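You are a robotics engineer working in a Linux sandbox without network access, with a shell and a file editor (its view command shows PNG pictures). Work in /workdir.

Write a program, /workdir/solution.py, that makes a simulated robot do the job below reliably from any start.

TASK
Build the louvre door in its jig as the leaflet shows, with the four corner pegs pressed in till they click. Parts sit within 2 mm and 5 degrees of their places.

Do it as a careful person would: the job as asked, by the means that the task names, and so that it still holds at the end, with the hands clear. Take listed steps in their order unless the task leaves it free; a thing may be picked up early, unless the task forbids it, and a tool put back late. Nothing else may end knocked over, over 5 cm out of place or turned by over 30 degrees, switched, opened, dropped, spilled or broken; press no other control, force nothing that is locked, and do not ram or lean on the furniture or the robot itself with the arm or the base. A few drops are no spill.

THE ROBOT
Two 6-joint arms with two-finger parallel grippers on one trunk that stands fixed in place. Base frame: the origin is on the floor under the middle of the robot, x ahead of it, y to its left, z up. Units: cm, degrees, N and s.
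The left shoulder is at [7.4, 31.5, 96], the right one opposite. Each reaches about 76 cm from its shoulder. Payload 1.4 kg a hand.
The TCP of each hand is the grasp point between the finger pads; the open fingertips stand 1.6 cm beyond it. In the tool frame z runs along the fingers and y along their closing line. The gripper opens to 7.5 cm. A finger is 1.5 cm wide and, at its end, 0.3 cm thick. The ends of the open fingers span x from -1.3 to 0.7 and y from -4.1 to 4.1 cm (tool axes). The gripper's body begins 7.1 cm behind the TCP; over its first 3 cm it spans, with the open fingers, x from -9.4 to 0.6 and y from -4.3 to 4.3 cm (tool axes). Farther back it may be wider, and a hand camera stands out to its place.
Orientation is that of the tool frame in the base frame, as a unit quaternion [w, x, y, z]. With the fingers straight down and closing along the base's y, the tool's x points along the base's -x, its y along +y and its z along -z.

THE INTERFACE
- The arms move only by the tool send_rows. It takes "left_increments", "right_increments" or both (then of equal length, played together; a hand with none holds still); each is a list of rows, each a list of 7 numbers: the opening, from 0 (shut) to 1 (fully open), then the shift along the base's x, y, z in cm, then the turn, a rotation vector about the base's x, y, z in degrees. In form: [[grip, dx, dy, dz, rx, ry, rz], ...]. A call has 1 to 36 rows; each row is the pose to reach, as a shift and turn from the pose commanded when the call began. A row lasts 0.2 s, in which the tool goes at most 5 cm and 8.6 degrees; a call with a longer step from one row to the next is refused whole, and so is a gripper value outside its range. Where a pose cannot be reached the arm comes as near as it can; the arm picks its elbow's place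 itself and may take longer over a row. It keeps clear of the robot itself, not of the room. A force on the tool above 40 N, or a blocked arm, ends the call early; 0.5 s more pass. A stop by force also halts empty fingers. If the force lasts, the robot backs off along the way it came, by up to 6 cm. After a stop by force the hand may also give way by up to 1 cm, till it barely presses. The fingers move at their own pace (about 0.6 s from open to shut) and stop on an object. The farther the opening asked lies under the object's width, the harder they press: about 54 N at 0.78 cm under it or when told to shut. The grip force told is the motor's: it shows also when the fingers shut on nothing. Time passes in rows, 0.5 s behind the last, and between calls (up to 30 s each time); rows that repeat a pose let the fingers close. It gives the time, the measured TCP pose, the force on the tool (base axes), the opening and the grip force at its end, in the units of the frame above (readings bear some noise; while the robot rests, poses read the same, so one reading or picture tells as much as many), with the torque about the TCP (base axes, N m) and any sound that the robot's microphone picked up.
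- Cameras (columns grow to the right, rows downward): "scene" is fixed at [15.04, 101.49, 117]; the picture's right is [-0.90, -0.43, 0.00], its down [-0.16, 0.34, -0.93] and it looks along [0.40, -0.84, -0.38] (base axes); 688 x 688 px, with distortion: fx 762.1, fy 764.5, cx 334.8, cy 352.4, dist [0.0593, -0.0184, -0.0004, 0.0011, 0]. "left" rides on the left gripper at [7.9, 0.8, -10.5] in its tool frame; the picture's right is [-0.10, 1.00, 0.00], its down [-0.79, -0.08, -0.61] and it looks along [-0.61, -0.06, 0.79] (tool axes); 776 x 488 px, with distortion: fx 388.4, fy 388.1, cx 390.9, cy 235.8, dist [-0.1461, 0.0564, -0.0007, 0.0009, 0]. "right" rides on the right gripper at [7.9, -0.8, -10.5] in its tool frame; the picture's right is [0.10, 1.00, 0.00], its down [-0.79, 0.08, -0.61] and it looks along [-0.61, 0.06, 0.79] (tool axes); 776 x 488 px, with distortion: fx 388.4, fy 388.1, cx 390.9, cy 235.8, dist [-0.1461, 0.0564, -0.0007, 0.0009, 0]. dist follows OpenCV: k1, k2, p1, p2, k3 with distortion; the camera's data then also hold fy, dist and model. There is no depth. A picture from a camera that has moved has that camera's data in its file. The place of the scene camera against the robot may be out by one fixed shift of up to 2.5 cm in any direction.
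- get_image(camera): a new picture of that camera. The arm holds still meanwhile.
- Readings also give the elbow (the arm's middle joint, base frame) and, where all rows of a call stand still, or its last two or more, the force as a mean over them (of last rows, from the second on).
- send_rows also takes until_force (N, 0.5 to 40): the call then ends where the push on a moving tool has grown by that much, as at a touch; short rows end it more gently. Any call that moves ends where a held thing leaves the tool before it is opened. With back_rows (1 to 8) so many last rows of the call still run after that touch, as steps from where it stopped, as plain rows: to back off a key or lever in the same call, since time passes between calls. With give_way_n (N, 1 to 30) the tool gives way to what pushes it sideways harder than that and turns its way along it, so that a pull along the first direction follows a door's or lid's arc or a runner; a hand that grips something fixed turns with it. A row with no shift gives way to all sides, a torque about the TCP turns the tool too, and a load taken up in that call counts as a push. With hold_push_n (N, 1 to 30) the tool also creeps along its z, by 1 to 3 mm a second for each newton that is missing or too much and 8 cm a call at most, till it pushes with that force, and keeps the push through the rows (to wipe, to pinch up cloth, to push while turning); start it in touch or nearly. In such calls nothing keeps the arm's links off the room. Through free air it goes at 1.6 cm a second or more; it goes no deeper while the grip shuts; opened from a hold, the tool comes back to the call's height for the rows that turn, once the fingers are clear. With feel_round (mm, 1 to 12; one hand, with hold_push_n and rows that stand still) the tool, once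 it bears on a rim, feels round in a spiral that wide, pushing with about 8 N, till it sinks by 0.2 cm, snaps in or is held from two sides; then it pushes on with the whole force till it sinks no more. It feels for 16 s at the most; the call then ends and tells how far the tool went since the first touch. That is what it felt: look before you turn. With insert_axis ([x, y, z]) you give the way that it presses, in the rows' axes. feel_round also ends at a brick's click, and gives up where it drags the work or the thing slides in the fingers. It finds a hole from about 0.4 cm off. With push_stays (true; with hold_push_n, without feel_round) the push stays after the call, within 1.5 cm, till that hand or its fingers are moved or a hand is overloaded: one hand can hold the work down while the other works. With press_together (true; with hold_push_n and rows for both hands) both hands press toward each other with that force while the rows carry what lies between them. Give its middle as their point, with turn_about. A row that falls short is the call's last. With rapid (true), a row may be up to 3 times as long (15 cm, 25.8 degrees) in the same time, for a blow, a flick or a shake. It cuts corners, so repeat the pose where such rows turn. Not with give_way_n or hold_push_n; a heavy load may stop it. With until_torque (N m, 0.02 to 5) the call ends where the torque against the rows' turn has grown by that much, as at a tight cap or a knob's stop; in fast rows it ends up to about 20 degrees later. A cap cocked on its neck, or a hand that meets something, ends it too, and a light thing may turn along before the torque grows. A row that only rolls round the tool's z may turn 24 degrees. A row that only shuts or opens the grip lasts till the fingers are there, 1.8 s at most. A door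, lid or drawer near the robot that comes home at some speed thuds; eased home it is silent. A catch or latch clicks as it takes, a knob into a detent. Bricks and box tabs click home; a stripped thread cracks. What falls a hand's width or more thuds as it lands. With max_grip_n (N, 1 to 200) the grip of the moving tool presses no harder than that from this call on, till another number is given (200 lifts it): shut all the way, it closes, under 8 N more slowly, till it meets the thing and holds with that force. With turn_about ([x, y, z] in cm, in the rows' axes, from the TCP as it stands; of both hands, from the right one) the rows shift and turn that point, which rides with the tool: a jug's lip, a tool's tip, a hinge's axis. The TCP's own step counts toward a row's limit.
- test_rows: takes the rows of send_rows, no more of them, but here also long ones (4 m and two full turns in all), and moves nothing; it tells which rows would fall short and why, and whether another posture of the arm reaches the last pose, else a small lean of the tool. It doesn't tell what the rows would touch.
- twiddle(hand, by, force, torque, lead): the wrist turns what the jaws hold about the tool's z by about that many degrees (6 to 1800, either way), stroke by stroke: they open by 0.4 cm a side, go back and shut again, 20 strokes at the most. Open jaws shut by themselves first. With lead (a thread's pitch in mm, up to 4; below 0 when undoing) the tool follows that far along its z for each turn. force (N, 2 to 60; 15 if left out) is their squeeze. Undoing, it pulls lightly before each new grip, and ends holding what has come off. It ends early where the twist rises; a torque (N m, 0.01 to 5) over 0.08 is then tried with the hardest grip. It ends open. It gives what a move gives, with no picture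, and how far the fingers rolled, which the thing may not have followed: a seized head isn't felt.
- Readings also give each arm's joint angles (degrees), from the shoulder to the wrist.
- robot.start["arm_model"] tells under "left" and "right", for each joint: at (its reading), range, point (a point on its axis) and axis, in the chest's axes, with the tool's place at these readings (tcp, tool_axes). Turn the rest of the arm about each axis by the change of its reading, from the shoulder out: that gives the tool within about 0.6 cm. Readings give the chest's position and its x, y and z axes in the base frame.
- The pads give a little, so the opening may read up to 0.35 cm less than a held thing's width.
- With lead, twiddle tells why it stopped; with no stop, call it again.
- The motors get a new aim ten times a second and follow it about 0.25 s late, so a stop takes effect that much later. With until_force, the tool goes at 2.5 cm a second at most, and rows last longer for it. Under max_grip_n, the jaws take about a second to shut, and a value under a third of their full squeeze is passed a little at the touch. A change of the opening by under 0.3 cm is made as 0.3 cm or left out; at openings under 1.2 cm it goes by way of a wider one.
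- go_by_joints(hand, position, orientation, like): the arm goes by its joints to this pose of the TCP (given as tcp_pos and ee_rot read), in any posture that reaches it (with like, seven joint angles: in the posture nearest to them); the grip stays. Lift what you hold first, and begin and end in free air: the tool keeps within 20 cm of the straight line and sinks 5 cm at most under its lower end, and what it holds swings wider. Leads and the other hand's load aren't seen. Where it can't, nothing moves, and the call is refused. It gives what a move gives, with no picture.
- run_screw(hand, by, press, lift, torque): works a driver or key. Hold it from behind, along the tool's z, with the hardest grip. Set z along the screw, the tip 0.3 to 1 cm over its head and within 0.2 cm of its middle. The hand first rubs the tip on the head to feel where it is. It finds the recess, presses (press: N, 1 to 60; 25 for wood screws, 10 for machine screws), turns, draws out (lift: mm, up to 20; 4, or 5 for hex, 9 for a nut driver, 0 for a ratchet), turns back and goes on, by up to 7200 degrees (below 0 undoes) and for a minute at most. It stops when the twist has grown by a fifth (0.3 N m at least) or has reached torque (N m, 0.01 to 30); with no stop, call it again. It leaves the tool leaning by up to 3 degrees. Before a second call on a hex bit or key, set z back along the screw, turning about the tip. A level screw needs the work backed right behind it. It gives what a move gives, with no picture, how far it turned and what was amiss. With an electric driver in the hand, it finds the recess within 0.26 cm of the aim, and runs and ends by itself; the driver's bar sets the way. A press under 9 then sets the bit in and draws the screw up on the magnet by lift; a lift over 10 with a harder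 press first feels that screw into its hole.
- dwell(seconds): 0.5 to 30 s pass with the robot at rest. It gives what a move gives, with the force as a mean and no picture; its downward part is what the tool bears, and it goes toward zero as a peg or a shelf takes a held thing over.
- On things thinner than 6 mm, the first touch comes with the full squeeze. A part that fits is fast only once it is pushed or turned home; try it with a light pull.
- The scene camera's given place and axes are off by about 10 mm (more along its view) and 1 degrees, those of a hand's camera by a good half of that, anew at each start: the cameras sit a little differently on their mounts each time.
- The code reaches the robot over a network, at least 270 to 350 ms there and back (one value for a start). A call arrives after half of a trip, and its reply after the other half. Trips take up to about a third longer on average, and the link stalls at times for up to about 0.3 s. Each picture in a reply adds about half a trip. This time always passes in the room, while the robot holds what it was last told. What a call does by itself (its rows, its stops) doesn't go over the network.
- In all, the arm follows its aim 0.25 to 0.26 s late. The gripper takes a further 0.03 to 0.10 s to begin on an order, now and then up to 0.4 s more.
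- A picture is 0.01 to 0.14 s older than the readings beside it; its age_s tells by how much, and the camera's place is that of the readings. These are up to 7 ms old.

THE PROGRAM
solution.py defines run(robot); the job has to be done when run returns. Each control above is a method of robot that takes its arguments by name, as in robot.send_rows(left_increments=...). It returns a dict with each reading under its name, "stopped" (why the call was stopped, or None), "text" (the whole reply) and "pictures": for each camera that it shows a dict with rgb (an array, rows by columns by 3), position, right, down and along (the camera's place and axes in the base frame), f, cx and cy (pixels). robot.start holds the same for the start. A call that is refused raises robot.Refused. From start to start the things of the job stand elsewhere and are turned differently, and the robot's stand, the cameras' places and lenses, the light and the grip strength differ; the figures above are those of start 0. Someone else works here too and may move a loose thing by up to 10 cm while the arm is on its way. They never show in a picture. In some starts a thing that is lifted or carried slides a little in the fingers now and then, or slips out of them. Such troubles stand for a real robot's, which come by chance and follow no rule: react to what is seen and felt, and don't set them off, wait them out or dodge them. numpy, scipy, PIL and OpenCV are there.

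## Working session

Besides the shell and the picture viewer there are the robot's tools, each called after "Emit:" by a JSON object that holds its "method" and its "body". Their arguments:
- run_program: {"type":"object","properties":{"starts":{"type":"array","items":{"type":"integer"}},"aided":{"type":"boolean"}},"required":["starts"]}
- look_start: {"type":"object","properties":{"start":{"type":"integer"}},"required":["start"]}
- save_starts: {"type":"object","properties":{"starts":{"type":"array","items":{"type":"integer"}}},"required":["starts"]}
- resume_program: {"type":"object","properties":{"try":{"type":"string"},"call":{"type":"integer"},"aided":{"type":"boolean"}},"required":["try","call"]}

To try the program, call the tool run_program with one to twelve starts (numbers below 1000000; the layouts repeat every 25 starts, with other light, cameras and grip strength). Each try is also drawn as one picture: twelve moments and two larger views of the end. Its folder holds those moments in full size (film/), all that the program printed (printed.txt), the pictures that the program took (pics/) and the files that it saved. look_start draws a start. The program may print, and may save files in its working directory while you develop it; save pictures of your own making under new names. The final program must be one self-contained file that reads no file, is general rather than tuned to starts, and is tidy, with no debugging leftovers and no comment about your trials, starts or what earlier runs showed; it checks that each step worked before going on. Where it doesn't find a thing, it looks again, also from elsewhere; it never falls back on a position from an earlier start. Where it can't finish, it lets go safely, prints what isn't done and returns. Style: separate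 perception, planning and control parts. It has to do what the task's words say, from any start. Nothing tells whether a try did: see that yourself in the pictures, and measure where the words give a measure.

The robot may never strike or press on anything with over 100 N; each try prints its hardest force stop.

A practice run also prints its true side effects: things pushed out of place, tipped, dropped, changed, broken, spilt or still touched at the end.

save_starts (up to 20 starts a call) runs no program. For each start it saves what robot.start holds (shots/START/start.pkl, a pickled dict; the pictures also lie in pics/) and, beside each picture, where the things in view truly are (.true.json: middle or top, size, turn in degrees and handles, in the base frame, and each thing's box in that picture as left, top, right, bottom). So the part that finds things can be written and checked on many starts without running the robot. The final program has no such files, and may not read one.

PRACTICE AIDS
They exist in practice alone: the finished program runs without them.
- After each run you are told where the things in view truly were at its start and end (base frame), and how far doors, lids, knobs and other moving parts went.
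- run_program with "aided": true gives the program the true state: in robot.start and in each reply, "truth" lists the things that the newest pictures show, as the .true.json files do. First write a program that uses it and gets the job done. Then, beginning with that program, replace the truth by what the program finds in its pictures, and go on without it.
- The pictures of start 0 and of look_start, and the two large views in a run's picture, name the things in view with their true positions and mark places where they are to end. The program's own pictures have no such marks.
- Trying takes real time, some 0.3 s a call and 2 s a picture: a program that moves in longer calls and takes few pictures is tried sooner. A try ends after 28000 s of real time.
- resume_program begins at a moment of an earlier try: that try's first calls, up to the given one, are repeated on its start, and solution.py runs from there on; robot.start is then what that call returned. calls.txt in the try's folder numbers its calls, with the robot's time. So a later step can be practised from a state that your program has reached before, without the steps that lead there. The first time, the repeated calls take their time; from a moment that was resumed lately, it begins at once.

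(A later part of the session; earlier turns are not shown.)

```bash
cd /workdir && cat src/j_handler.py src/h_control.py
```

```text
# ======================================================================================
# Control: taking, laying down, inserting and pressing parts, and shifting the jig
# ======================================================================================

class Lost(Trouble):
    """A part is not where it should be."""

    def __init__(self, kind, near):
        super().__init__(f"a {kind.name} was lost")
        self.kind, self.near = kind, near


class Handler:
    def __init__(self, rig, scout):
        self.rig, self.scout, self.scene = rig, scout, rig.scene

    def pick(self, plan):
        """Take the part and lift it; from then on plan.held is its pose in the tool frame."""
        scene, part, kind = self.scene, plan.part, plan.part.kind
        away = part.way_out
        arm = self.rig.go(plan.hand, shift(*away * HOVER) @ part.pose @ inverse(plan.held), plan.opening)
        place = scene.sight_close(arm.look(), part, scene.obstacles(part))
        scene.parts.remove(part)
        if place is None and not part.sought:
            raise Lost(kind, part.pose[:3, 3])
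        if place is None and kind is not PEG:
            raise Trouble(f"what looked like a {kind.name} is none")
        part.pose = part.pose if place is None else place
        tool = part.pose @ inverse(plan.held)
        above = shift(*away * (kind.grip_depth + 0.5)) @ tool
        arm.move(above)
        arm.settle(above, tolerance=0.18)
        on_ground = abs(part.pose[2, 0]) < 0.7 if kind is PEG else away is UP and tilt(part.pose) > 20
        if on_ground:
            part.pose = shift(z=-arm.touch_down(tool)) @ part.pose
        else:
            arm.move(tool, step=0.8)
            arm.settle(tool, tolerance=0.2, tries=2)
        LOG("    at grip", to_twist(inverse(tool) @ arm.tool))  # dev
        if on_ground and kind is STRIP or plan.roll and kind is SLAT:
            arm.grip(0, max_grip_n=4)
            LOG(f"    light width {arm.width:.2f}", to_twist(inverse(tool) @ arm.tool))  # dev
        plan.held = centred(kind, inverse(arm.tool) @ part.pose)
        if plan.roll and kind is SLAT:
            arm.move(shift(*away * 1.6) @ tool, step=0.4)
        arm.grip(0, max_grip_n=200)
        if abs(arm.width - plan.width + 0.12) > 0.3:
            LOG(f"    width {arm.width:.2f}")  # dev
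            scene.failed_grips.append(tool)
            arm.grip(max(plan.opening, arm.width + 0.6))
            arm.move(shift(*away * HOVER) @ tool)
            raise Lost(kind, part.pose[:3, 3])
        scene.load = plan
        scene.vacated.setdefault(kind, part.pose)
        arm.move(shift(*away * HOVER) @ tool, step=1.2)
        if kind is not PEG and scene.over_jig(part.pose):
            part.pose = spare_place(scene, plan)
        self.check_load()

    def check_load(self):
        load = self.scene.load
        arm = self.rig.arms[load.hand]
        if arm.width < load.width - 0.4:
            self.scene.load = None
            raise Lost(load.part.kind, (arm.tool @ load.held)[:3, 3])

    def carry(self, tool):
        """Bring the held part to this pose of the tool, and see how it sits in the fingers; gives a picture from there."""
        scene, load = self.scene, self.scene.load
        arm = self.rig.go(load.hand, shift(z=1.0) @ tool @ shift(1.0, 0.6, 0))
        before = arm.look()
        arm.move(tool)
        view = arm.look()
        self.check_load()
        load.has_slid |= scene.sight_load(view.in_common(before))
        return view

    def hand_over(self, seat):
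        """Let the other hand take the held part, in a way that suits this seat."""
        scene, load = self.scene, self.scene.load
        plan = plan_hand_over(scene, load, seat)
        if plan is None:
            self.put_back()
            raise Trouble(f"the {seat.name} cannot be handed over")
        LOG("== hand over", round(plan.cost, 1), plan.part.pose[:3, 3], (plan.part.pose @ inverse(load.held))[:3, 2], (plan.part.pose @ inverse(plan.held))[:3, 2], "held", plan.held[:3, 3], plan.held[:3, 0])  # dev
        self.carry(plan.part.pose @ inverse(load.held))
        giver, taker = self.rig.arms[load.hand], self.rig.arms[plan.hand]
        part = Part(seat.kind, giver.tool @ load.held, spread(0.7, 0.7, 0.7, 3, 3, 3))
        others, tool = gripper_blocks(load.width).moved(giver.tool), part.pose @ inverse(plan.held)
        self.rig.busy.add(plan.hand)
        taker.travel(tool @ shift(z=-DRAW_BACK), scene.obstacles() + others + part.blocks, None, plan.opening)
        for back in (HOVER + 2, HOVER - 1):
            taker.move(tool @ shift(z=-back))
            place = scene.sight_close(taker.look(), part, others.moved(part.pose @ inverse(giver.tool @ load.held)))
            if place is None:
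                taker.move(tool @ shift(z=-DRAW_BACK))
                raise Trouble(f"the {seat.name} is not seen in the other hand")
            part.pose, part.cov, tool = place, spread(0.1, 0.1, 0.1, 1, 1, 1), place @ inverse(plan.held)
        taker.settle(tool @ shift(z=-2.2), tolerance=0.18)
        taker.move(tool, step=0.8)
        taker.settle(tool, tolerance=0.2, tries=2)
        plan.held = centred(seat.kind, inverse(taker.tool) @ part.pose)
        LOG("    at grip", to_twist(inverse(tool) @ taker.tool))  # dev
        taker.grip(0, max_grip_n=200)
        taken = abs(taker.width - plan.width + 0.12) < 0.3
        leaver = giver if taken else taker
        leaver.grip(leaver.width + 1.6)
        leaver.move(leaver.tool @ shift(z=-DRAW_BACK))
        if not taken:
            raise Trouble(f"the other hand did not get hold of the {seat.name}")
        plan.part.pose, scene.load = spare_place(scene, plan), plan
        self.check_load()

    def sight_target(self, tool, sure):
        """Look at the held part and at the door from this pose; gives the picture and the jig's pose as it shows it."""
        view = self.carry(tool)
        return view, self.scout.sight_jig(view, 0.5 if sure else 0.7)

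    def release(self, away):
        """Ease off, open and draw back this way."""
        load, self.scene.load = self.scene.load, None
        arm = self.rig.arms[load.hand]
        tool = arm.tool
        arm.move(tool)
        arm.grip(load.width + (0.5 if load.part.kind is SLAT else 1.2))
        arm.move(shift(*away * HOVER) @ tool, step=1.0)
        return arm.look()

    def lay_down(self, place):
        """Put the held part down with this pose, and see how it has come to lie."""
        load, kind = self.scene.load, self.scene.load.part.kind
        arm = self.rig.go(load.hand, shift(z=HOVER / 2) @ place @ inverse(load.held))
        arm.settle(shift(z=HOVER / 2) @ place @ inverse(load.held))
        arm.move(shift(z=-0.35) @ place @ inverse(load.held), step=0.7)
        self.check_load()
        view = self.release(UP)
        part = Part(kind, place, carry_spread(spread(0.4, 0.8, 0.04, 0.5, 0.5, 1 + 10 / kind.size[0]), pose(matrix=place[:3, :3].T @ level(place)[:3, :3])))
        fit = self.scene.follow(part, [view], self.scene.obstacles())
        LOG(f"    laid v{view.number}", fit and (fit.count, round(fit.share, 2), to_twist(inverse(place) @ fit.pose)))  # dev
        if fit is None:
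            raise Lost(kind, place[:3, 3])
        self.scene.add(part)

    def relay(self, sure):
        """Lay the held part on the jig's panel."""
        load = self.scene.load
        _, jig = self.sight_target(shift(z=HOVER) @ self.scene.jig @ load.target @ inverse(load.held), sure)
        self.lay_down(jig @ load.target)

    def put_back(self):
        """Put the held part down where it was taken."""
        load = self.scene.load
        self.carry(shift(z=HOVER) @ load.part.pose @ inverse(load.held))
        self.lay_down(load.part.pose)

    def insert(self, sure):
        """Lead the held part into its seat and let go of it there."""
        scene, load = self.scene, self.scene.load
        seat, kind = load.seat, load.part.kind

        def home():
            return seat.turned_like(seat.pose, load.target)

        def stations(jig):
            return jig @ seat.stations(home() @ inverse(load.held))

        def off():  # dev
            t, p = jig @ home(), arm.tool @ load.held  # dev
            s = (jig @ seat.pose)[:3, :3]  # dev
            return np.r_[s.T @ (p[:3, 3] - t[:3, 3]), s.T @ rotvec(p[:3, :3] @ t[:3, :3].T)]  # dev

        arm = self.rig.arms[load.hand]
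        for _ in range(1 if kind is SLAT else 2):  # a slat that hangs up swivels in the fingers, and has to be taken anew
            view, jig = self.sight_target(shift(z=1.0) @ stations(scene.jig)[0], sure)
            scene.sight_guides(view, jig, seat)
            above, *onward = path = stations(jig)
            if load.has_slid and not all(map(arm.reaches, path)):
                break
            arm.move(above, step=0.8)
            arm.settle(above, apply(load.held, kind.corners), tolerance=0.15)
            LOG("   above  ", off())  # dev
            for tool in onward:
                if not (arm.push(tool, -3 * UP) if kind is PEG else arm.move(tool, step=0.4)):
                    break
                LOG("   station", off())  # dev
            self.check_load()
            shown, away = scene.sight_strained(arm.look()), jig[:3, :3] @ seat.way_out
            LOG("   DEPTH", seat.name, round(seat.height_of(inverse(jig) @ arm.tool @ load.held), 2), shown is not None and round(seat.height_of(inverse(shown) @ arm.tool @ load.held), 2))  # dev
            if seat.height_of(inverse(jig if shown is None else shown) @ arm.tool @ load.held) < (0.62 if kind is STRIP else 0.45):
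                seat.note(seat.pose)
                return self.release(away)
            arm.move(shift(*away * ((above - arm.tool)[:3, 3] @ away + 1)) @ arm.tool, step=0.8)
        self.put_back()
        raise Trouble(f"the {seat.name} does not go in")

    def press(self, point):
        """Press on a point of the door with the shut fingertips; gives a picture from there and whether it clicked."""
        scene = self.scene
        hand, tool = next(press_poses(scene, point), (None, None))
        if hand is None:
            raise Trouble("the place to press on is out of reach")
        arm = self.rig.go(hand, shift(z=3) @ scene.jig @ tool, opening=0)
        tool = self.scout.sight_jig(arm.look()) @ tool
        arm.move(shift(z=0.7) @ tool)
        arm.settle(shift(z=0.7) @ tool)
        clicked = arm.press(tool)
        arm.move(arm.tool, step=1.0)
        arm.move(shift(z=3) @ tool, step=1.0)
        return arm.look(), clicked

    def shift_jig(self, goal, tolerance=1.0):
        """Slide the jig on its mat, stroke by stroke."""
        scene = self.scene
        for _ in range(7):
            LOG("   jig", scene.jig[:2, 3], round(heading(scene.jig), 1), "miss", round(jig_miss(scene.jig, goal), 1))  # dev
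            if jig_miss(scene.jig, goal) < tolerance:
                return
            hand, tool, opening, end = plan_haul(scene, goal, [hand for hand in HANDS if self.rig.carried(hand) is None])
            arm = self.rig.go(hand, shift(z=HOVER) @ scene.jig @ tool, opening)
            jig = scene.sight_jig(arm.look())
            if jig is not None:
                arm.move(shift(z=2) @ jig @ tool)
                arm.settle(shift(z=2) @ jig @ tool)
                arm.move(jig @ tool, step=0.8)
                arm.settle(jig @ tool, tolerance=0.2, tries=2)
                arm.grip(0, max_grip_n=200)
                held = inverse(arm.tool) @ jig
                arm.haul(end @ inverse(jig @ tool) @ arm.tool)
                scene.calibration.forget_jig(arm.tool @ held)
                arm.grip(opening)
                arm.move(shift(z=HOVER) @ arm.tool, step=1.0)
            self.scout.find_jig(hand)


# ======================================================================================
# Control: one arm with its gripper and camera
# ======================================================================================

FULL_OPENING, NARROW = 7.5, 1.3
FLEX = 0.08  # cm per N by which the arm bends without its motors reading it
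JOINT_LAG = np.array([0.1, 0.33, 0.15, 0.2, 0.2, 0.1])


class Arm:
    """Moves are given as true poses of the tool; the calibration turns them into what the motors read."""

    def __init__(self, robot, hand, calibration):
        self.robot, self.hand, self.calibration = robot, hand, calibration
        self.note(robot.start)
        self.aim, self.lead, self.opening = self.reading, np.zeros(6), self.width
        self.given_mount = inverse(self.reading) @ picture_pose(robot.start["pictures"][hand])
        self.mount = self.given_mount

    def note(self, reply):
        w, x, y, z = reply[f"{self.hand}_ee_rot"]
        self.reading = pose(reply[f"{self.hand}_tcp_pos"], Rotation.from_quat([x, y, z, w]).as_matrix())
        self.width, self.force, self.reply = reply[f"{self.hand}_gripper_width"], reply[f"{self.hand}_contact_force"], reply

    @property
    def tool(self):
        return self.calibration.truly(self.hand, self.reading)

    def as_read(self, tool):
        return self.calibration.as_read(self.hand, tool)

    def reaches(self, tool, room=2.0):
        return joint_room(backward(self.hand, self.as_read(tool))) > room

    def rows(self, readings):
        """Rows for as many of these poses as one call takes; each joint is led by what friction holds it back."""
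        def led(reading):
            joints = backward(self.hand, reading)
            return forward(self.hand, joints + self.lead) @ inverse(forward(self.hand, joints)) @ reading

        start, rows = led(self.aim), []
        for reading in readings[:36]:
            if np.linalg.norm(rotvec(reading[:3, :3] @ start[:3, :3].T)) > 125:
                break
            change = backward(self.hand, reading) - backward(self.hand, self.aim)
            self.aim, self.lead = reading, np.clip(self.lead + 2 * change, -JOINT_LAG, JOINT_LAG)
            at = led(reading)
            rows.append(np.r_[self.opening / FULL_OPENING, at[:3, 3] - start[:3, 3], rotvec(at[:3, :3] @ start[:3, :3].T)])
        return np.round(rows, 4).tolist()

    def play(self, readings, **options):
        """Send these poses as rows; tells whether they all ran."""
        while readings:
            aim, rows = self.aim, self.rows(readings)
            try:
                reply = self.robot.send_rows(**{f"{self.hand}_increments": rows}, **options)
            except self.robot.Refused as refusal:
                self.aim = aim
                raise Trouble(f"a move was refused: {refusal}") from refusal
            self.note(reply)
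            if reply["stopped"] or any("out of reach" in key for key in reply):
                self.aim, self.lead = self.reading, np.zeros(6)
                return False
            readings = readings[len(rows):]
        return True

    def trace(self, tools, step=2.0, **options):
        """Go through these poses in straight lines."""
        return self.play(self.bridge(map(self.as_read, tools), step), **options)

    def move(self, tool, step=2.0, **options):
        return self.trace([tool], step, **options)

    def miss(self, tool, points):
        return np.linalg.norm(apply(self.tool, points) - apply(tool, points), axis=1).max()

    def settle(self, tool, points=((0, 0, FINGER_TIP),), tolerance=0.12, tries=4):
        """In free air: correct the aim until these points of the tool are where they should be."""
        for _ in range(tries):
            if self.miss(tool, points) < tolerance:
                break
            self.aim = between(self.aim, self.reading, 0.65)
            self.move(tool)

    def push(self, tool, force):
        """Aim so far beyond this pose that the fingertips, held there, push with this force."""
        reading = self.as_read(tool)
        joints = backward(self.hand, reading)
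        aim = forward(self.hand, joints + give(self.hand, joints, force)) @ inverse(forward(self.hand, joints)) @ reading
        return self.play(self.bridge([aim], 0.6))

    def touch_down(self, tool):
        """Lower the tool to this pose and on, till it bears on something; tells how much lower that lay."""
        for depth in (0.45, 0.85, 1.25):
            self.move(shift(z=-depth) @ tool, step=0.5)
            sunk = tool[2, 3] - self.tool[2, 3]
            if sunk < depth - 0.22:
                break
        return max(0.0, sunk - 0.3)

    def haul(self, end):
        """Drag what the fingers hold to this pose, with as much force as that takes."""
        start = wanted = here = self.tool
        way, force = (end - start)[:3, 3], np.zeros(3)
        length = np.linalg.norm(way)
        for _ in range(int(length) + 16):
            here = shift(*-FLEX * force) @ self.tool
            gone = (here - start)[:3, 3] @ way / length
            force += 1.5 * (wanted - here)[:3, 3]
            LOG("   haul", round(gone, 1), force, (wanted - here)[:3, 3], self.force)  # dev
            wanted = between(start, end, np.clip((gone + 1.2) / length, 0, 1))
            if gone > length - 0.25 or np.linalg.norm(force) > 30 or not self.push(shift(*FLEX * force) @ wanted, force):
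                break
        self.move(here, step=1.0)

    def press(self, tool):
        """Bear down from this pose ever harder, following what gives way; tells whether it clicked."""
        wanted, force = tool, 0.0
        for _ in range(24):
            force = max(0.0, force + 6 * min(0.55, self.tool[2, 3] - wanted[2, 3]))
            wanted = shift(z=self.tool[2, 3] - 0.55 - tool[2, 3]) @ tool
            moved = self.push(wanted, -force * UP)
            LOG("   press", round(force, 1), apply(self.tool, (0, 0, 1.6)) - apply(tool, (0, 0, 1.6)), self.force)  # dev
            if "snap" in self.reply.get("heard", ""):
                return True
            if not moved or force > 42 or self.force[2] > 32 or np.linalg.norm((self.tool - tool)[:2] @ FINGERTIPS[:, 3]) > 1.6:
                break
        return False

    def grip(self, opening, **options):
        self.opening = opening
        self.play([self.aim], **options)

    def travel(self, tool, obstacles, load, opening):
        """Go to a pose by the shortest way that is free, carrying these points or else with this opening."""
        widest = max(self.width, opening)

        def gap(reading):
            return min(clearance(self.calibration.truly(self.hand, reading), widest, obstacles, load),
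                       clearance(reading, widest, CHEST))

        end = self.as_read(tool)
        needed, tried = min(1.2, gap(self.aim) - 0.1, gap(end) - 0.1), []
        for path in routes(self.hand, self.aim, end):
            tried.append((min(map(gap, path)), path))
            if tried[-1][0] > needed:
                break
        least, path = max(tried, key=lambda entry: entry[0])
        if least < min(needed, 0):
            raise Trouble("no free way for the arm")
        self.opening = opening if load is None else self.opening
        if not self.play(self.bridge(path + [end])):
            if load is not None or "left the tool" not in str(self.reply["stopped"]):
                self.move(shift(2, 0, 4) @ self.tool)
                raise Trouble("the arm was stopped on its way")
            self.travel(tool, obstacles, load, opening)

    def bridge(self, path, step=4.3):
        """The same path with rows put in where a step is too long."""
        rows = [self.aim]
        for reading in path:
            move = to_twist(inverse(rows[-1]) @ reading)
            count = int(max(np.linalg.norm(move[:3]) / step, np.linalg.norm(move[3:]) / min(6.8, 3 * step))) + 1
            rows += [between(rows[-1], reading, row / count) for row in range(1, count + 1)]
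        return rows[1:]

    def look(self):
        picture = self.robot.get_image(camera=self.hand)["pictures"][self.hand]
        self.reading = picture_pose(picture) @ inverse(self.given_mount)
        return View(picture, self.tool, self.mount, self.width, self.hand, self.reading)

    def find_camera(self, pictures):
        """Find where the camera truly sits from the fingers in these pictures, each given with its opening."""
        prior = carry_spread(spread(0.3, 0.3, 0.8, 0.35, 0.35, 0.35), self.given_mount)
        place, cov = np.eye(4), prior
        for picture, opening in pictures:
            fit = locate(View(picture, np.eye(4), self.given_mount), finger_shape(self.hand, opening), place, cov, searches=4)
            if fit.share > 0.6:
                place, cov = fit.pose, fit.cov
        self.mount = inverse(place) @ self.given_mount
        return cov is not prior
```

```bash
cd /workdir && cat src/f_planning.py
```

```text
# ======================================================================================
# Planning: clearances, routes, viewpoints
# ======================================================================================

HOVER, DRAW_BACK = 4.5, 10.0
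FINGERTIPS = shift(z=FINGER_TIP)
UNDER_CHEST = CHEST + CHEST.moved(shift(z=-4.5))


def pointing(yaw=0.0, pitch=0.0, roll=0.0):
    """Fingers down with the camera on the -x side; a positive pitch lowers the camera's side."""
    return turn(z=yaw) @ turn(x=roll) @ turn(y=180 - pitch)


@functools.cache
def gripper_cloud(opening):
    """Balls that cover the gripper, its camera and the wrist: x, y, z and radius, in the tool frame."""
    balls = []
    along, rear, thick = np.array(FINGER_SECTIONS)[::-1].T
    for z in (1.6, 1.1, 0.6, 0.0, -0.6, -1.2, -2, -3, -4, -5, -6.1):
        back, out = np.interp(z, along, rear), np.interp(z, along, thick)
        balls += [(x, side * (opening / 2 + y), z, 0.05 * (FINGER_TIP - z))
                  for x in np.linspace(back, FINGER_FRONT, 4) for y in (0, out) for side in BOTH]
    balls += [(x, y, z, 0.7) for x in (0.4, -3, -6, -9.2) for y in (-4.2, 0, 4.2) for z in (-7.2, -10)]
    balls += [(-4.4, 0, -13, 3.6), (-4.4, 0, -17, 5.5), (1, 0, -12, 1.0), (4.5, 0, -11.5, 1.2), (8.3, 0, -11, 2.1)]
    return np.array(balls)


def gripper_blocks(opening):
    """Boxes that cover the gripper, its camera and the wrist, in the tool frame."""
    blocks = Blocks.box((-9.6, -4.8, -22), (1, 4.8, -6.1)) + Blocks.box((0, -2, -13.5), (10.5, 2, -9))
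    along, rear, thick = np.array(FINGER_SECTIONS)[::-1].T
    for side, z in itertools.product(BOTH, np.arange(-6.1, 1, 1.1)):
        blocks += Blocks.box((np.interp(z, along, rear), side * opening / 2, z),
                             (FINGER_FRONT, side * (opening / 2 + np.interp(z, along, thick)), z + 1.1))
    return blocks


def clearance(tool, opening, obstacles, load=None):
    """The least gap between the obstacles and the gripper, or the points that it carries."""
    balls = gripper_cloud(round(opening, 1))
    if load is not None:
        balls = np.vstack([balls, np.c_[load, np.zeros(len(load))]])
    return (obstacles.near(tool[:3, 3], 26).distance(apply(tool, balls[:, :3])) - balls[:, 3]).min()


def working_gap(scene, hand, tool, opening, obstacles):
    """The clearance at a pose that is come to from above; the robot keeps off its chest by what its motors read."""
    gap = clearance(tool, opening, obstacles)
    if gap > 0 and clearance(tool, opening, UNDER_CHEST) < 4:
        return min(gap, clearance(scene.calibration.as_read(hand, tool), opening, UNDER_CHEST) - 0.8)
    return gap


def joint_path(hand, stations, step=3.5, swing=6.0):
    """Tool poses, one to a row, that pass through these joint angles."""
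    path = []
    for start, end in zip(stations, stations[1:]):
        probes = [forward(hand, joints) for joints in np.linspace(start, end, 7)]
        moves = np.array([to_twist(inverse(a) @ b) for a, b in zip(probes, probes[1:])])
        rows = 6 * max(np.linalg.norm(moves[:, :3], axis=1).max() / step,
                       np.linalg.norm(moves[:, 3:], axis=1).max() / swing)
        path += [forward(hand, joints) for joints in np.linspace(start, end, int(rows) + 2)[1:]]
    return path


def routes(hand, start, end):
    """Ways from one pose to another, from the shortest to the widest."""
    def raised(tool, height, inward):
        joints = backward(hand, shift(z=height) @ tool)
        joints += np.array([0, -1, 1, 0, 0, 0]) * (inward + max(0, 28 - joints[2]) / 2)
        return np.clip(joints, JOINT_LOW + 2, JOINT_HIGH - 2)

    first, last = backward(hand, start), backward(hand, end)
    yield joint_path(hand, [first, last])
    for height, inward in ((2, 0), (4, 0), (7, 0), (5, 6), (10, 0), (10, 10), (14, 20)):
        yield joint_path(hand, [first, raised(start, height, inward), raised(end, height, inward), last])


def viewpoints(target, distance, yaw, pitch=0.0, roll=0.0):
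    """Tool poses whose camera sees the target above the fingertips, from the wanted one outward."""
    options = sorted(itertools.product(range(0, -181, -15), BOTH, range(-30, 51, 5), (1, 0.85, 0.7, 1.2)),
                     key=lambda o: (o[0] / 35) ** 2 + ((o[2] - pitch) / 15) ** 2 + ((o[3] - 1) / 0.2) ** 2)
    for aside, side, dip, share in options:
        eye_line = shift(*(share * distance * rot(y=-22) @ (0, 0, -1) - (7.9, 0, -10.5)))
        yield pose(target) @ pointing(yaw + side * aside, dip, roll) @ eye_line


# ======================================================================================
# Planning: how to take a part so that it can be put where it is wanted
# ======================================================================================

@dataclasses.dataclass
class Plan:
    cost: float
    hand: str
    part: Part
    held: np.ndarray        # the part's pose in the tool frame
    width: float
    opening: float
    roll: float             # of the fingers against the part, as they meet it
    target: np.ndarray = None  # the part's pose in the jig's frame; none if it is to be handed over
    seat: Seat = None       # none if the part is only to be laid down
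    has_slid: bool = False

    @property
    def points(self):
        return apply(self.held, np.vstack([self.part.kind.corners, self.part.kind.shape.points[::3]]))


def rest_frames(part):
    """Frames in the part whose z points up and whose y crosses it, each with the half width and the half height."""
    length, width, depth = part.kind.size
    if part.kind is not PEG:
        quarter = max(range(4), key=lambda k: (part.pose @ turn(x=90 * k))[2, 2] + 0.3 * (k == 0))
        return [(part.pose @ turn(x=90 * quarter) @ end, *((depth, width) if quarter % 2 else (width, depth)))
                for end in END_FOR_END]
    if abs(part.pose[2, 0]) > 0.7:
        return [(pose(part.pose[:3, 3], rot(z=yaw)), width, length) for yaw in range(0, 360, 15)]
    lying = part.pose @ turn(x=np.degrees(np.arctan2(-part.pose[2, 1], part.pose[2, 2])))
    return [(lying @ turn(z=yaw), length if yaw % 180 else width, depth) for yaw in range(0, 360, 90)]


def grip_choices(kind, width, height, for_seat):
    """The pitches, the slants (roll and yaw) and the shifts along the part with which it may be met.

    A slat or a peg may be met at a slant; it turns square to the fingers as they shut.
    A lying peg is stood up by taking it with the hand leaning one way, and leaning the hand the other way.
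    """
    pitches, square = range(-40, 41, 5), [(0, 0)]
    if kind is not PEG:
        rolls = (0, 10, -10, 20, -20, 27, -27, 33, -33) if width < 0.4 else (0,)
        flat_slat = kind is SLAT and width > 0.4
        return () if flat_slat and for_seat else pitches, [(roll, 0) for roll in rolls], (0, -1.5, -3, -4.5, 1.2)
    if height > 1:
        return pitches, square, (0,)
    if for_seat:
        return (37, 41, 45) if width < 1 else (), square, (0.45,)
    if width > 1:
        return (*range(-30, 43, 6), 45, 48), [(0, 0), (0, 12), (0, -12)], (0,)
    return pitches, list(itertools.product((0, 12, -12), (0, 25, -25))), (0, 0.8, -0.8)


def grips(part, seat):
    """Ways to take the part from above, for this seat or for none.

    Each entry is one pose of the part in the shut fingers, with its width and the ways to come by it: cost, tool pose, roll.
    """
    kind, for_seat = part.kind, seat is not None
    for frame, width, height in rest_frames(part):
        pitches, slants, changes = grip_choices(kind, width, height, for_seat)
        lowest = max(height - (seat or kind).grip_depth, 0.03 - height)
        ground = frame[2, 3] - height - (width * abs(frame[2, 1]) if kind is STRIP else 0)
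        pivot = frame @ shift(z=0 if kind is PEG else (lowest + height) / 2)
        swings = np.array([pivot @ turn(z=yaw) @ turn(x=roll) @ inverse(pivot) for roll, yaw in slants])
        tips = np.array([(x, y * (width + 0.7), FINGER_TIP, 1) for x in (FINGER_FRONT, FINGER_REAR) for y in BOTH])
        for pitch, change in itertools.product(pitches, changes):
            corner = max(FINGER_FRONT * np.sin(np.radians(pitch)), FINGER_REAR * np.sin(np.radians(pitch)))
            ahead = 0.85 * np.sin(np.radians(pitch)) if kind is PEG and width > 1 else -kind.grip_offset
            square = frame @ shift(ahead - change, 0, lowest + corner) @ pointing(0, pitch) @ inverse(FINGERTIPS)
            tools = swings @ square
            tools[:, 2, 3] += np.maximum(0, ground + 0.03 - (tools[:, 2] @ tips.T).min(1))
            cost = ((pitch + 5) / 20) ** 2 + (change / min(1.5, kind.size[0] / 2.5)) ** 2 + (kind is PEG and width > 1)
            if kind is PEG and for_seat and height < 1:
                cost = (45 - pitch) / 8
            yield inverse(square) @ part.pose, 2 * width, cost + np.abs(slants) @ (1 / 4, 1 / 6), tools, np.array(slants)[:, 0]


def reach_costs(calibration, hand, tools):
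    """The cost of working near the joints' limits at these poses and just above them."""
    room = np.minimum(calibration.room(hand, tools), calibration.room(hand, shift(z=3) @ tools))
    stretch = np.linalg.norm(tools[..., :3, 3] - arm_base(hand), axis=-1) / 300
    return np.where((room > 3) & (tools[..., 2, 2] < -0.5), (np.maximum(14 - room, 0) / 5) ** 2 + stretch, np.inf)


def gap_cost(gap):
    return np.inf if gap < 0.02 else 8 * max(0, 0.45 - gap)


def picks(scene, part, hand, seat, obstacles):
    """For each pose of the part in the shut fingers, the best way to come by it; the plans have no target yet."""
    for hold, width, costs, tools, rolls in grips(part, seat):
        costs, best = costs + reach_costs(scene.calibration, hand, tools), None
        for failed in scene.failed_grips:
            costs += 4 * np.exp(-np.square((tools - failed) / (0.35, 0.35, 0.35, 3)).sum((1, 2)))
        for k in np.argsort(costs):
            if costs[k] >= (best.cost if best else np.inf):
                break
            gaps = [(working_gap(scene, hand, tools[k], width + 2 * margin, obstacles), margin) for margin in (0.7, 0.5, 0.3)]
            gap, margin = max(gaps, key=lambda entry: min(entry[0] + 0.1, entry[1]))
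            if (cost := costs[k] + gap_cost(gap)) < (best.cost if best else np.inf):
                best = Plan(cost, hand, part, inverse(tools[k]) @ part.pose, width, width + 2 * margin, rolls[k])
        if best:
            yield best, hold


def best_delivery(scene, hand, options, targets, extras, seat, obstacles, limit=np.inf):
    """The best of these ways to take a part, with the best of these poses in the jig's frame to bring it to; or None."""
    if not options:
        return None
    best, places = None, np.array(targets)[None] @ inverse(np.array([hold for _, hold in options]))[:, None]
    total = reach_costs(scene.calibration, hand, scene.jig @ places) / (2 if seat else 1)
    total += np.array([plan.cost for plan, _ in options])[:, None] + extras
    for k, t in np.transpose(np.unravel_index(np.argsort(total, None)[:3000], total.shape)):
        plan = options[k][0]
        if total[k, t] >= limit:
            break
        gap = working_gap(scene, hand, scene.jig @ places[k, t], plan.width + 0.6, obstacles)
        cost = total[k, t] + gap_cost(gap + 0.8 * (plan.part.kind is SLAT))
        if seat and cost < limit:
            cost += reach_costs(scene.calibration, hand, scene.jig @ seat.stations(places[k, t])[:2]).max()
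        if cost < limit:
            best, limit = dataclasses.replace(plan, cost=cost, target=targets[t], seat=seat), cost
    return best


def best_plan(scene, part, targets, extras=0, seat=None, without=()):
    """The best way to move a part to one of these poses in the jig's frame with one grip, or None."""
    obstacles, best = scene.obstacles(part, *without), None
    for hand in HANDS:
        options = list(picks(scene, part, hand, seat, obstacles))
        best = best_delivery(scene, hand, options, targets, extras, seat, obstacles, best.cost if best else np.inf) or best
    return best


def plan_to_seat(scene, part, seat, without=()):
    """The camera comes very low when a lying peg is taken for its seat; only over the jig is that known to be safe.

    A strip that leans on its dowels can be held by a corner only.
    """
    risk = 12 * (part.kind is PEG and not scene.over_jig(part.pose))
    risk += 10 * (part.kind is STRIP and tilt(part.pose) > 20)
    return best_plan(scene, part, seat.poses, risk, seat, without)


def meeting_costs(calibration, hand, tools):
    """The cost of meeting the other hand at these poses, from straight behind them and with the wrist on its own side."""
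    room = np.minimum(calibration.room(hand, tools), calibration.room(hand, tools @ shift(z=-DRAW_BACK)))
    wrists = tools[:, :3, 3] - tools[:, :3, :3] @ WRIST_TO_TCP
    fine = (room > 6) & (wrists[:, 1] * SIDE[hand] > 7) & (wrists[:, 0] > 24) & (wrists[:, 2] > 92)
    return np.where(fine, (np.maximum(25 - room, 0) / 12) ** 2 + (1 + tools[:, 2, 2]) / 2, np.inf)


def plan_hand_over(scene, load, seat):
    """The other hand's plan to take a held part over in the air and bring it to this seat, or None."""
    kind, taker, giver = load.part.kind, OTHER[load.hand], gripper_blocks(load.width + 1.6)
    places = np.tile(np.eye(4), (12000, 1, 1))
    places[:, :3, :3] = Rotation.random(len(places), random_state=0).as_matrix()
    places[:, :3, 3] = RANDOM.uniform((32, -5, 94), (44, 5, 100), (len(places), 3))
    giving = meeting_costs(scene.calibration, load.hand, places @ inverse(load.held))
    places, giving, options = places[giving < np.inf], giving[giving < np.inf], []
    for (grip, width, costs, _, _), same in itertools.product(grips(Part(kind, np.eye(4), None), seat), kind.symmetries[::2]):
        hold = grip @ same
        gap = min(clearance(load.held @ inverse(hold) @ shift(z=-back), width + 1.8, giver) for back in (0, 2, HOVER))
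        if costs[0] < 5 and gap > 0.5 and len(places):
            total = costs[0] + giving + meeting_costs(scene.calibration, taker, places @ inverse(hold)) + max(0, 1.5 - gap)
            options.append((Plan(total.min(), taker, Part(kind, places[total.argmin()], None), hold, width, width + 1.8, 0), hold))
    return best_delivery(scene, taker, options, seat.poses, 0, seat, scene.obstacles(load.part))


def plans_by_hand_over(scene, part, seat):
    """Ways to take a part so that the other hand can take it over."""
    for hand in HANDS:
        options = sorted(picks(scene, part, hand, None, scene.obstacles(part)), key=lambda option: option[0].cost)
        for plan, hold in options[:12:4]:
            if onward := plan_hand_over(scene, dataclasses.replace(plan, held=hold), seat):
                yield dataclasses.replace(plan, cost=plan.cost + onward.cost + 3)
                break


def spare_place(scene, load):
    """A place to put down a part that can't go back to where it was taken: where the first slat or the first stile lay."""
    kind = load.part.kind
    if kind is SLAT:
        places = [scene.vacated[SLAT]]
    else:
        first, place = next(iter(scene.vacated.items()))
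        places = [level(place, place[2, 3] - first.size[2] - kind.shape.points[:, 2].min()) @ shift(x) @ turn(z=yaw)
                  for x in (-5, 0, 5) for yaw in (0, 15, -15)]
    places = np.array([place @ same for place in places for same in kind.symmetries])
    return places[np.argmin(reach_costs(scene.calibration, load.hand, places @ inverse(load.held)))]


def resting_places(kind):
    """Where a part can be laid down on the jig's panel for a new grip."""
    if kind is PEG:
        return [shift(x, y, PANEL + PegShape.RADIUS) @ turn(z=yaw)
                for x in (-6, -2, 2, 6) for y in (-3.5, 0, 3.5) for yaw in range(0, 180, 30)]
    if kind in (RAIL, LEFT_STILE, RIGHT_STILE):
        return [shift(x, y, PANEL + kind.size[2]) @ end
                for x in (0, 1.5, -1.5) for y in (0, 3.5, -3.5) for end in END_FOR_END[:3 - len(kind.symmetries)]]
    return []


def ways_on(scene, seat):
    """The poses in which a part for this seat can be laid down, and the cost of the way on from each of them."""
    kind, others = seat.kind, scene.known(seat.kind)
    obstacles, ways = scene.obstacles(*others), []
    for place in resting_places(kind):
        resting = Part(kind, scene.jig @ place, None)
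        if obstacles.distance(apply(shift(z=0.5) @ resting.pose, kind.corners)).min() > 0.35 \
                and (plan := plan_to_seat(scene, resting, seat, others)):
            ways += [(place @ same, plan.cost + 1.2) for same in kind.symmetries]
    return zip(*ways) if ways else ((), ())


def plan_next(scene, seat):
    """The next move for this seat; a part that lies on the jig comes first, since it is in the way."""
    parts = scene.known(seat.kind)
    return plan_move(scene, seat, [part for part in parts if scene.over_jig(part.pose)]) or plan_move(scene, seat, parts)


def plan_move(scene, seat, parts):
    """The cheapest move that brings one of these parts to this seat, or on its way there."""
    for pushed_aside in ((), parts) if seat.kind is PEG else ((),):
        plans = [plan for part in parts if (plan := plan_to_seat(scene, part, seat, pushed_aside))]
        if parts and min((plan.cost for plan in plans), default=np.inf) > (6 if seat.kind is PEG else 2):
            targets, onward = ways_on(scene, seat)
            plans += [plan for part in parts if targets and (plan := best_plan(scene, part, targets, onward, None, pushed_aside))]
        if seat.kind is not PEG and min((plan.cost for plan in plans), default=np.inf) > 9:
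            plans += [plan for part in parts[:3] for plan in plans_by_hand_over(scene, part, seat)]
        if plans:
            return min(plans, key=lambda plan: plan.cost)
    return None


def centred(kind, held):
    """A part's pose in the tool frame once the fingers have shut on it."""
    across = max(held[:3, :3].T, key=lambda axis: abs(axis[1]))
    if kind is PEG and abs(held[1, 0]) < 0.7:
        across = np.cross(held[:3, 0], np.cross((0, 1, 0), held[:3, 0]))
    swing = Rotation.align_vectors([(0, 1, 0)], [across * np.sign(across[1])])[0].as_matrix()
    square = shift(z=1) @ pose(matrix=swing) @ shift(z=-1) @ held
    return shift(y=-square[1, 3]) @ square


# ======================================================================================
# Planning: pressing, and shifting the jig
# ======================================================================================

def press_poses(scene, point):
    """Hands and tool poses in the jig's frame, best first, whose shut fingertips bear on this point of it."""
    options = list(itertools.product(range(0, 360, 15), range(0, 46, 5)))
    tools = np.array([shift(*point) @ pointing(yaw, pitch) @ inverse(FINGERTIPS) for yaw, pitch in options])
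    costs = [((np.array(options)[:, 1] - 5) / 12) ** 2 + reach_costs(scene.calibration, hand, scene.jig @ tools)
             + reach_costs(scene.calibration, hand, shift(z=-4) @ scene.jig @ tools) for hand in HANDS]
    obstacles = scene.obstacles()
    for h, k in np.transpose(np.unravel_index(np.argsort(costs, None), np.shape(costs))):
        if costs[h][k] < np.inf and working_gap(scene, HANDS[h], shift(z=2) @ scene.jig @ tools[k], 0, obstacles) > 1.2:
            yield HANDS[h], tools[k]


def jig_handles(scene):
    """Where the jig can be held: frames in it whose y crosses the handle at the fingertips, and the handle's width."""
    stiles, rails, _, _, strips = scene.steps
    handles = [(shift(15.19 * end, 9.3 * side, 0.2) @ turn(z=90), 1.19) for end in BOTH for side in BOTH]
    handles += [(seat.taken @ shift(x, 0, 0.2), 3.6) for seat in stiles if seat.taken is not None for x in (-7, 0)]
    handles += [(seat.taken @ shift(z=z), 3.6) for seat in rails if seat.taken is not None for z in (-0.3, 0.5)]
    return [(frame @ end, width) for frame, width in handles for end in END_FOR_END]


def working_place(scene, first_jig, seat):
    """The nearest place for the jig at which the arms reach this seat, and it can't tip over the bench's edge.

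    Where the red corners are the far ones, the slats lean away from the robot: the jig is set askew for them.
    """
    x, y = scene.jig[:2, 3]
    square = 180 * round(heading(scene.jig) / 180)
    if square and seat.kind is SLAT:
        return shift(40.5, first_jig[1, 3] + 0.5, JIG_FLOOR) @ turn(z=square + 24)
    nearest, farthest = 36.7, min(39.8 + abs(y) / 3, 38 + 0.38 * abs(abs(y) - 9.7))
    if seat.kind in (SLAT, STRIP) or seat.kind is PEG and (scene.jig @ seat.pose)[0, 3] < x:
        nearest = max([nearest, first_jig[0, 3] - 9] + [tray.pose[0, 3] - 9 for tray in scene.known(TRAY)])
    if seat.kind in (SLAT, STRIP):
        nearest, farthest = max(nearest, 39.6 * (seat.kind is SLAT)), 44
    return shift(max(min(x, farthest), nearest), y, JIG_FLOOR) @ turn(z=square + np.clip(heading(scene.jig) - square, -4, 4))


def jig_miss(place, goal):
    corners = [(16 * end, 13 * side, 0) for end in BOTH for side in BOTH]
    return np.linalg.norm(apply(place, corners) - apply(goal, corners), axis=1).max()


def plan_haul(scene, goal, hands):
    """The stroke that brings the jig nearest to the goal: hand, tool pose in the jig's frame, opening, last tool pose."""
    obstacles, strokes = scene.obstacles(), []
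    for (frame, width), pitch, share in itertools.product(jig_handles(scene), (0, -15, 15, 30), (1, 0.55)):
        tool = frame @ shift(z=0.012 * abs(pitch)) @ pointing(0, pitch) @ inverse(FINGERTIPS)
        start, end = scene.jig @ tool, between(scene.jig, goal, share) @ tool
        lever, way = np.cross((0, 0, 1), (start - scene.jig)[:3, 3]), (end - start)[:3, 3]
        slide = np.linalg.solve(np.eye(3) + np.outer(lever, lever) / 15 ** 2, way)
        yaw = np.degrees(lever @ slide / 15 ** 2)
        miss = jig_miss(shift(*slide) @ scene.jig @ turn(z=yaw), goal)
        strokes += [(miss + abs(pitch) / 40 - frame[2, 3] * (frame[2, 3] < 1.5) / 5
                     + reach_costs(scene.calibration, hand, np.array([start, end])).sum() / 3, hand, tool, width, end)
                    for hand in hands]
    for cost, hand, tool, width, end in sorted(strokes, key=lambda stroke: stroke[0]):
        for margin in (0.6, 0.25):
            if cost < np.inf and working_gap(scene, hand, scene.jig @ tool, width + 2 * margin, obstacles) > 0.05 \
                    and working_gap(scene, hand, end, width + 2 * margin, scene.fixtures) > 0.5:
                return hand, tool, width + 2 * margin, end
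    raise Trouble("the jig cannot be held anywhere")
```

```bash
cd /workdir && cat dev/stray.py dev/t74.py dev/hooks.py dev/x8.py dev/res.sh dev/t34.py dev/ed.py
```

```text
from t34 import *
import re,os
def case(run,s,call,nviews=3):
    """scene and search views after the LOST at this call"""
    d=f'/workdir/runs/{run:03d}_start{s}'
    ck=max(c for c in (int(p.split('ck')[-1][:-4]) for p in glob.glob(d+'/ck*.pkl')) if c<=call)
    j=job_of(run,s,ck); lib.refresh(j); sc=j.scene
    L=[l for l in open(d+'/log.txt') if l.startswith('[') and ck<=int(l[1:l.index(']')])<=call]
    name=re.search(r'LOST a (.*) was lost',[l for l in L if 'LOST' in l][-1]).group(1); kind=lib.KINDS[name]
    for l in L:
        if '] == ' in l and 'cost' in l and 'hand over' not in l:
            p=np.array(re.findall(r'-?\d+\.\d*',l.split('[')[2].split(']')[0]),float)
            sc.parts=[q for q in sc.parts if np.linalg.norm(q.pose[:3,3]-p)>0.3]
    ks=[]
    for f in sorted(glob.glob(d+'/v*.pkl')):
        r=pickle.load(open(f,'rb'))
        if r['call']>call: ks.append(int(f[-7:-4]))
        if len(ks)==nviews: break
    views=[load_view((run,s),k) for k in ks]
    sc.calibration.state,sc.calibration.cov=views[0].rec['cal']
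    return j,sc,kind,views
CASES=[(42,158,812),(42,158,899),(42,158,559),(42,139,1327),(41,138,164),(41,138,317),(41,135,195),(42,140,495),(42,157,417),(42,157,494),(36,127,1108),(36,127,1162),(34,108,444),(34,84,658),(29,76,998)]
def line(p): return f"{p.pose[:3,3]} x {p.pose[:3,0]} tilt {tilt(p.pose):.0f} share {p.share:.2f} looks {p.looks} merit {p.merit:.0f}"
if __name__=='__main__':
  for c in [CASES[int(a)] for a in sys.argv[1:]] or CASES:
    t=time.time(); j,sc,kind,views=case(*c)
    supports = np.array([BENCH, TRAY_TOP, 76.0, JIG_FLOOR + PANEL, 77.7, JIG_FLOOR + DOOR_TOP])
    parts=[p for rolls,h in kind.lies for p in sc.candidates(views,(kind,),rolls,supports+h)]
    print(c,kind.name,'missing',sc.missing(kind),[v.number for v in views],len(parts),f'{time.time()-t:.0f}s')
    for p in sorted(parts,key=lambda p:-p.merit)[:4]: print('    ',line(p))
from stray import *
j=job_of(42,157,342); lib.refresh(j); sc=j.scene; sc.parts=[]
for p,yaw,ks in (((61.41,-25.95,75.47),111,(65,66)),((33.92,-30.62,75.29),110,(67,68)),((46.68,-35.61,75.11),89,(69,70)),((30.29,-22.35,74.69),90,(73,74)),((30.56,-24.64,75.01),0,(75,76)),((30.39,-24.08,74.72),90,(124,125,126)),((26.04,-2.15,74.86),90,(129,130,131,132))):
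    views=[load_view((42,157),k) for k in ks]
    for rep in range(2):
        t=time.time(); b=sc.reconsider(lib.Part(PEG,shift(*p)@turn(z=yaw),None),views); print(ks,line(b),f'{time.time()-t:.1f}s')


# ---- development hooks
import pickle, time
np.set_printoptions(precision=2, suppress=True, linewidth=200)
class Counter:
    def __init__(s, robot): s._r=robot; s.n=0; s.t=0
    def __getattr__(s, k):
        f=getattr(s._r,k)
        if k in('start','Refused'): return f
        def g(**kw):
            s.n+=1; r=f(**kw); s.t=r.get('time',s.t)
            if r.get('stopped'): LOG('   STOP',s.n,r['stopped'][:150])
            for key in r:
                if 'heard' in key or 'reach' in key: LOG('   NOTE',s.n,key,r[key])
            return r
        return g
VIEWS=[0]; LOADS=[None]
_look=Arm.look
def look(self):
    v=_look(self); v.number=VIEWS[0]; VIEWS[0]+=1
    d={k:x for k,x in v.picture.items() if k!='rgb'}
    d['png']=cv2.imencode('.png',v.rgb)[1]
    pickle.dump(dict(pic=d,tool=v.tool,mount=v.mount,opening=self.width,hand=v.hand,reading=v.reading,call=self.robot.n,load=LOADS[0] and LOADS[0].load and LOADS[0].load.held,cal=(self.calibration.state.copy(),self.calibration.cov.copy())),open(f'v{v.number:03d}.pkl','wb'))
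    return v
Arm.look=look
LOGF=open('log.txt','w'); ROBOT=[None]
def LOG(*a): print(f'[{ROBOT[0].n}]',*a,file=LOGF,flush=True)
_ci=Counter.__init__
def ci(s,robot): _ci(s,robot); ROBOT[0]=s
Counter.__init__=ci
KINDS={k.name:k for k in (LEFT_STILE,RIGHT_STILE,RAIL,PEG,SLAT,STRIP,TRAY)}
class _P(pickle.Pickler):
    def persistent_id(s,o):
        if isinstance(o,Kind): return ('kind',o.name)
        if isinstance(o,Counter): return ('robot',)
        if isinstance(o,type) and o.__name__ in globals() and globals()[o.__name__] is o and o.__module__==Job.__module__: return ('cls',o.__name__)
        if isinstance(o,dict) and 'pictures' in o and 'text' in o: return ('reply',)
        if isinstance(o,list) and any(o is v for v in LEAD_IN.values()): return ('lead',[k for k,v in LEAD_IN.items() if v is o][0])
    def reducer_override(s,o):
        if type(o).__module__==Job.__module__ and not isinstance(o,type) and hasattr(o,'__dict__') and not callable(o): return (object.__new__,(type(o),),o.__dict__)
        return NotImplemented
def checkpoint(job):
    LOADS[0]=job.scene
    _P(open(f'ck{ROBOT[0].n}.pkl','wb')).dump(job); LOG('CHECKPOINT')
def restore(robot,path):
    class U(pickle.Unpickler):
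        def persistent_load(s,i): return {'kind':lambda:KINDS[i[1]],'robot':lambda:robot,'cls':lambda:globals()[i[1]],'reply':lambda:None,'lead':lambda:LEAD_IN[i[1]]}[i[0]]()
    job=U(open(path,'rb')).load(); robot.n=int(path.split('ck')[-1][:-4]); return job
def refresh(job):
    sc=job.scene; old={s.name:s for s in sc.seats}; sc.steps=leaflet_steps()
    for new in sc.seats:
        o=old[new.name]; new.taken,new.done,new.presses=o.taken,o.done,getattr(o,'presses',0)
    sc.failed_grips=[]
    if not hasattr(job.scout,'lost_at'): job.scout.lost_at={}
    if not hasattr(sc,'vacated'): sc.vacated={LEFT_STILE:shift(job.scout.first_jig[0,3],job.scout.first_jig[1,3]-19.5,76.3)}
    for p in sc.parts: p.sought=False
def run(robot):
    robot=Counter(robot); job=Job(robot)
    try: job.build()
    except Trouble as t: LOG('FAILED',t); print('FAILED',t)
    checkpoint(job); job.finish()
#!/bin/bash
# res.sh RUN START CALL [python code run on job before going on]
cd /workdir
cat > /tmp/x.py <<EOT
def run(robot):
    robot=Counter(robot); job=restore(robot,'/workdir/runs/$(printf %03d $1)_start$2/ck$3.pkl'); refresh(job); scene=job.scene
    $4
    try: job.build()
    except Trouble as t: LOG('FAILED',t); print('FAILED',t)
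    checkpoint(job); job.finish()
EOT
dev/build.sh dev/hooks.py /tmp/x.py
from tools import *
import lib
exec(open('/workdir/dev/hooks.py').read().split("VIEWS=[0]")[0],lib.__dict__)
src=open('/workdir/dev/hooks.py').read(); exec('KINDS='+src.split('KINDS=')[1],lib.__dict__)
class R: pass
def job_of(run,s,ck=None):
    d=f'/workdir/runs/{run:03d}_start{s}'
    if ck is None: ck=max(int(p.split('ck')[-1][:-4]) for p in glob.glob(d+'/ck*.pkl'))
    return lib.restore(R(),f'{d}/ck{ck}.pkl')
def show(p): return p and f"{p.hand} {p.cost:.1f} {not p.seat and p.target[:2,3]} roll {p.roll} {p.held[:3,3]} {p.held[:3,0]}"
if __name__=='__main__':
  for s in (45,46,38):
    j=job_of(22,s); sc=j.scene
    for seat in sc.seats[:4]:
        if seat.taken is not None: seat.note(seat.taken)
    print(s,'jig',sc.jig[:3,3],heading(sc.jig))
    for seat in sc.steps[2]: seat.taken=None
    for p in sc.known(PEG):
        print('  peg',p.pose[:3,3],p.pose[:3,0],round(p.share,2))
        for seat in sc.steps[2]:
            print('     ',seat.name,show(plan_to_seat(sc,p,seat)),'|',show(plan_to_rest(sc,p,seat)))
def edit(p,*pairs):
    p='/workdir/'+p; s=open(p).read()
    for a,b in pairs:
        assert s.count(a)==1,(p,a,s.count(a))
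        s=s.replace(a,b)
    open(p,'w').write(s)
def block(p,start,end,new):
    """replace from the start marker up to (not including) the end marker"""
    p='/workdir/'+p; s=open(p).read(); assert s.count(start)==1,(start,s.count(start)); i=s.index(start); j=s.index(end,i+1) if end else len(s)
    open(p,'w').write(s[:i]+new+s[j:])
```

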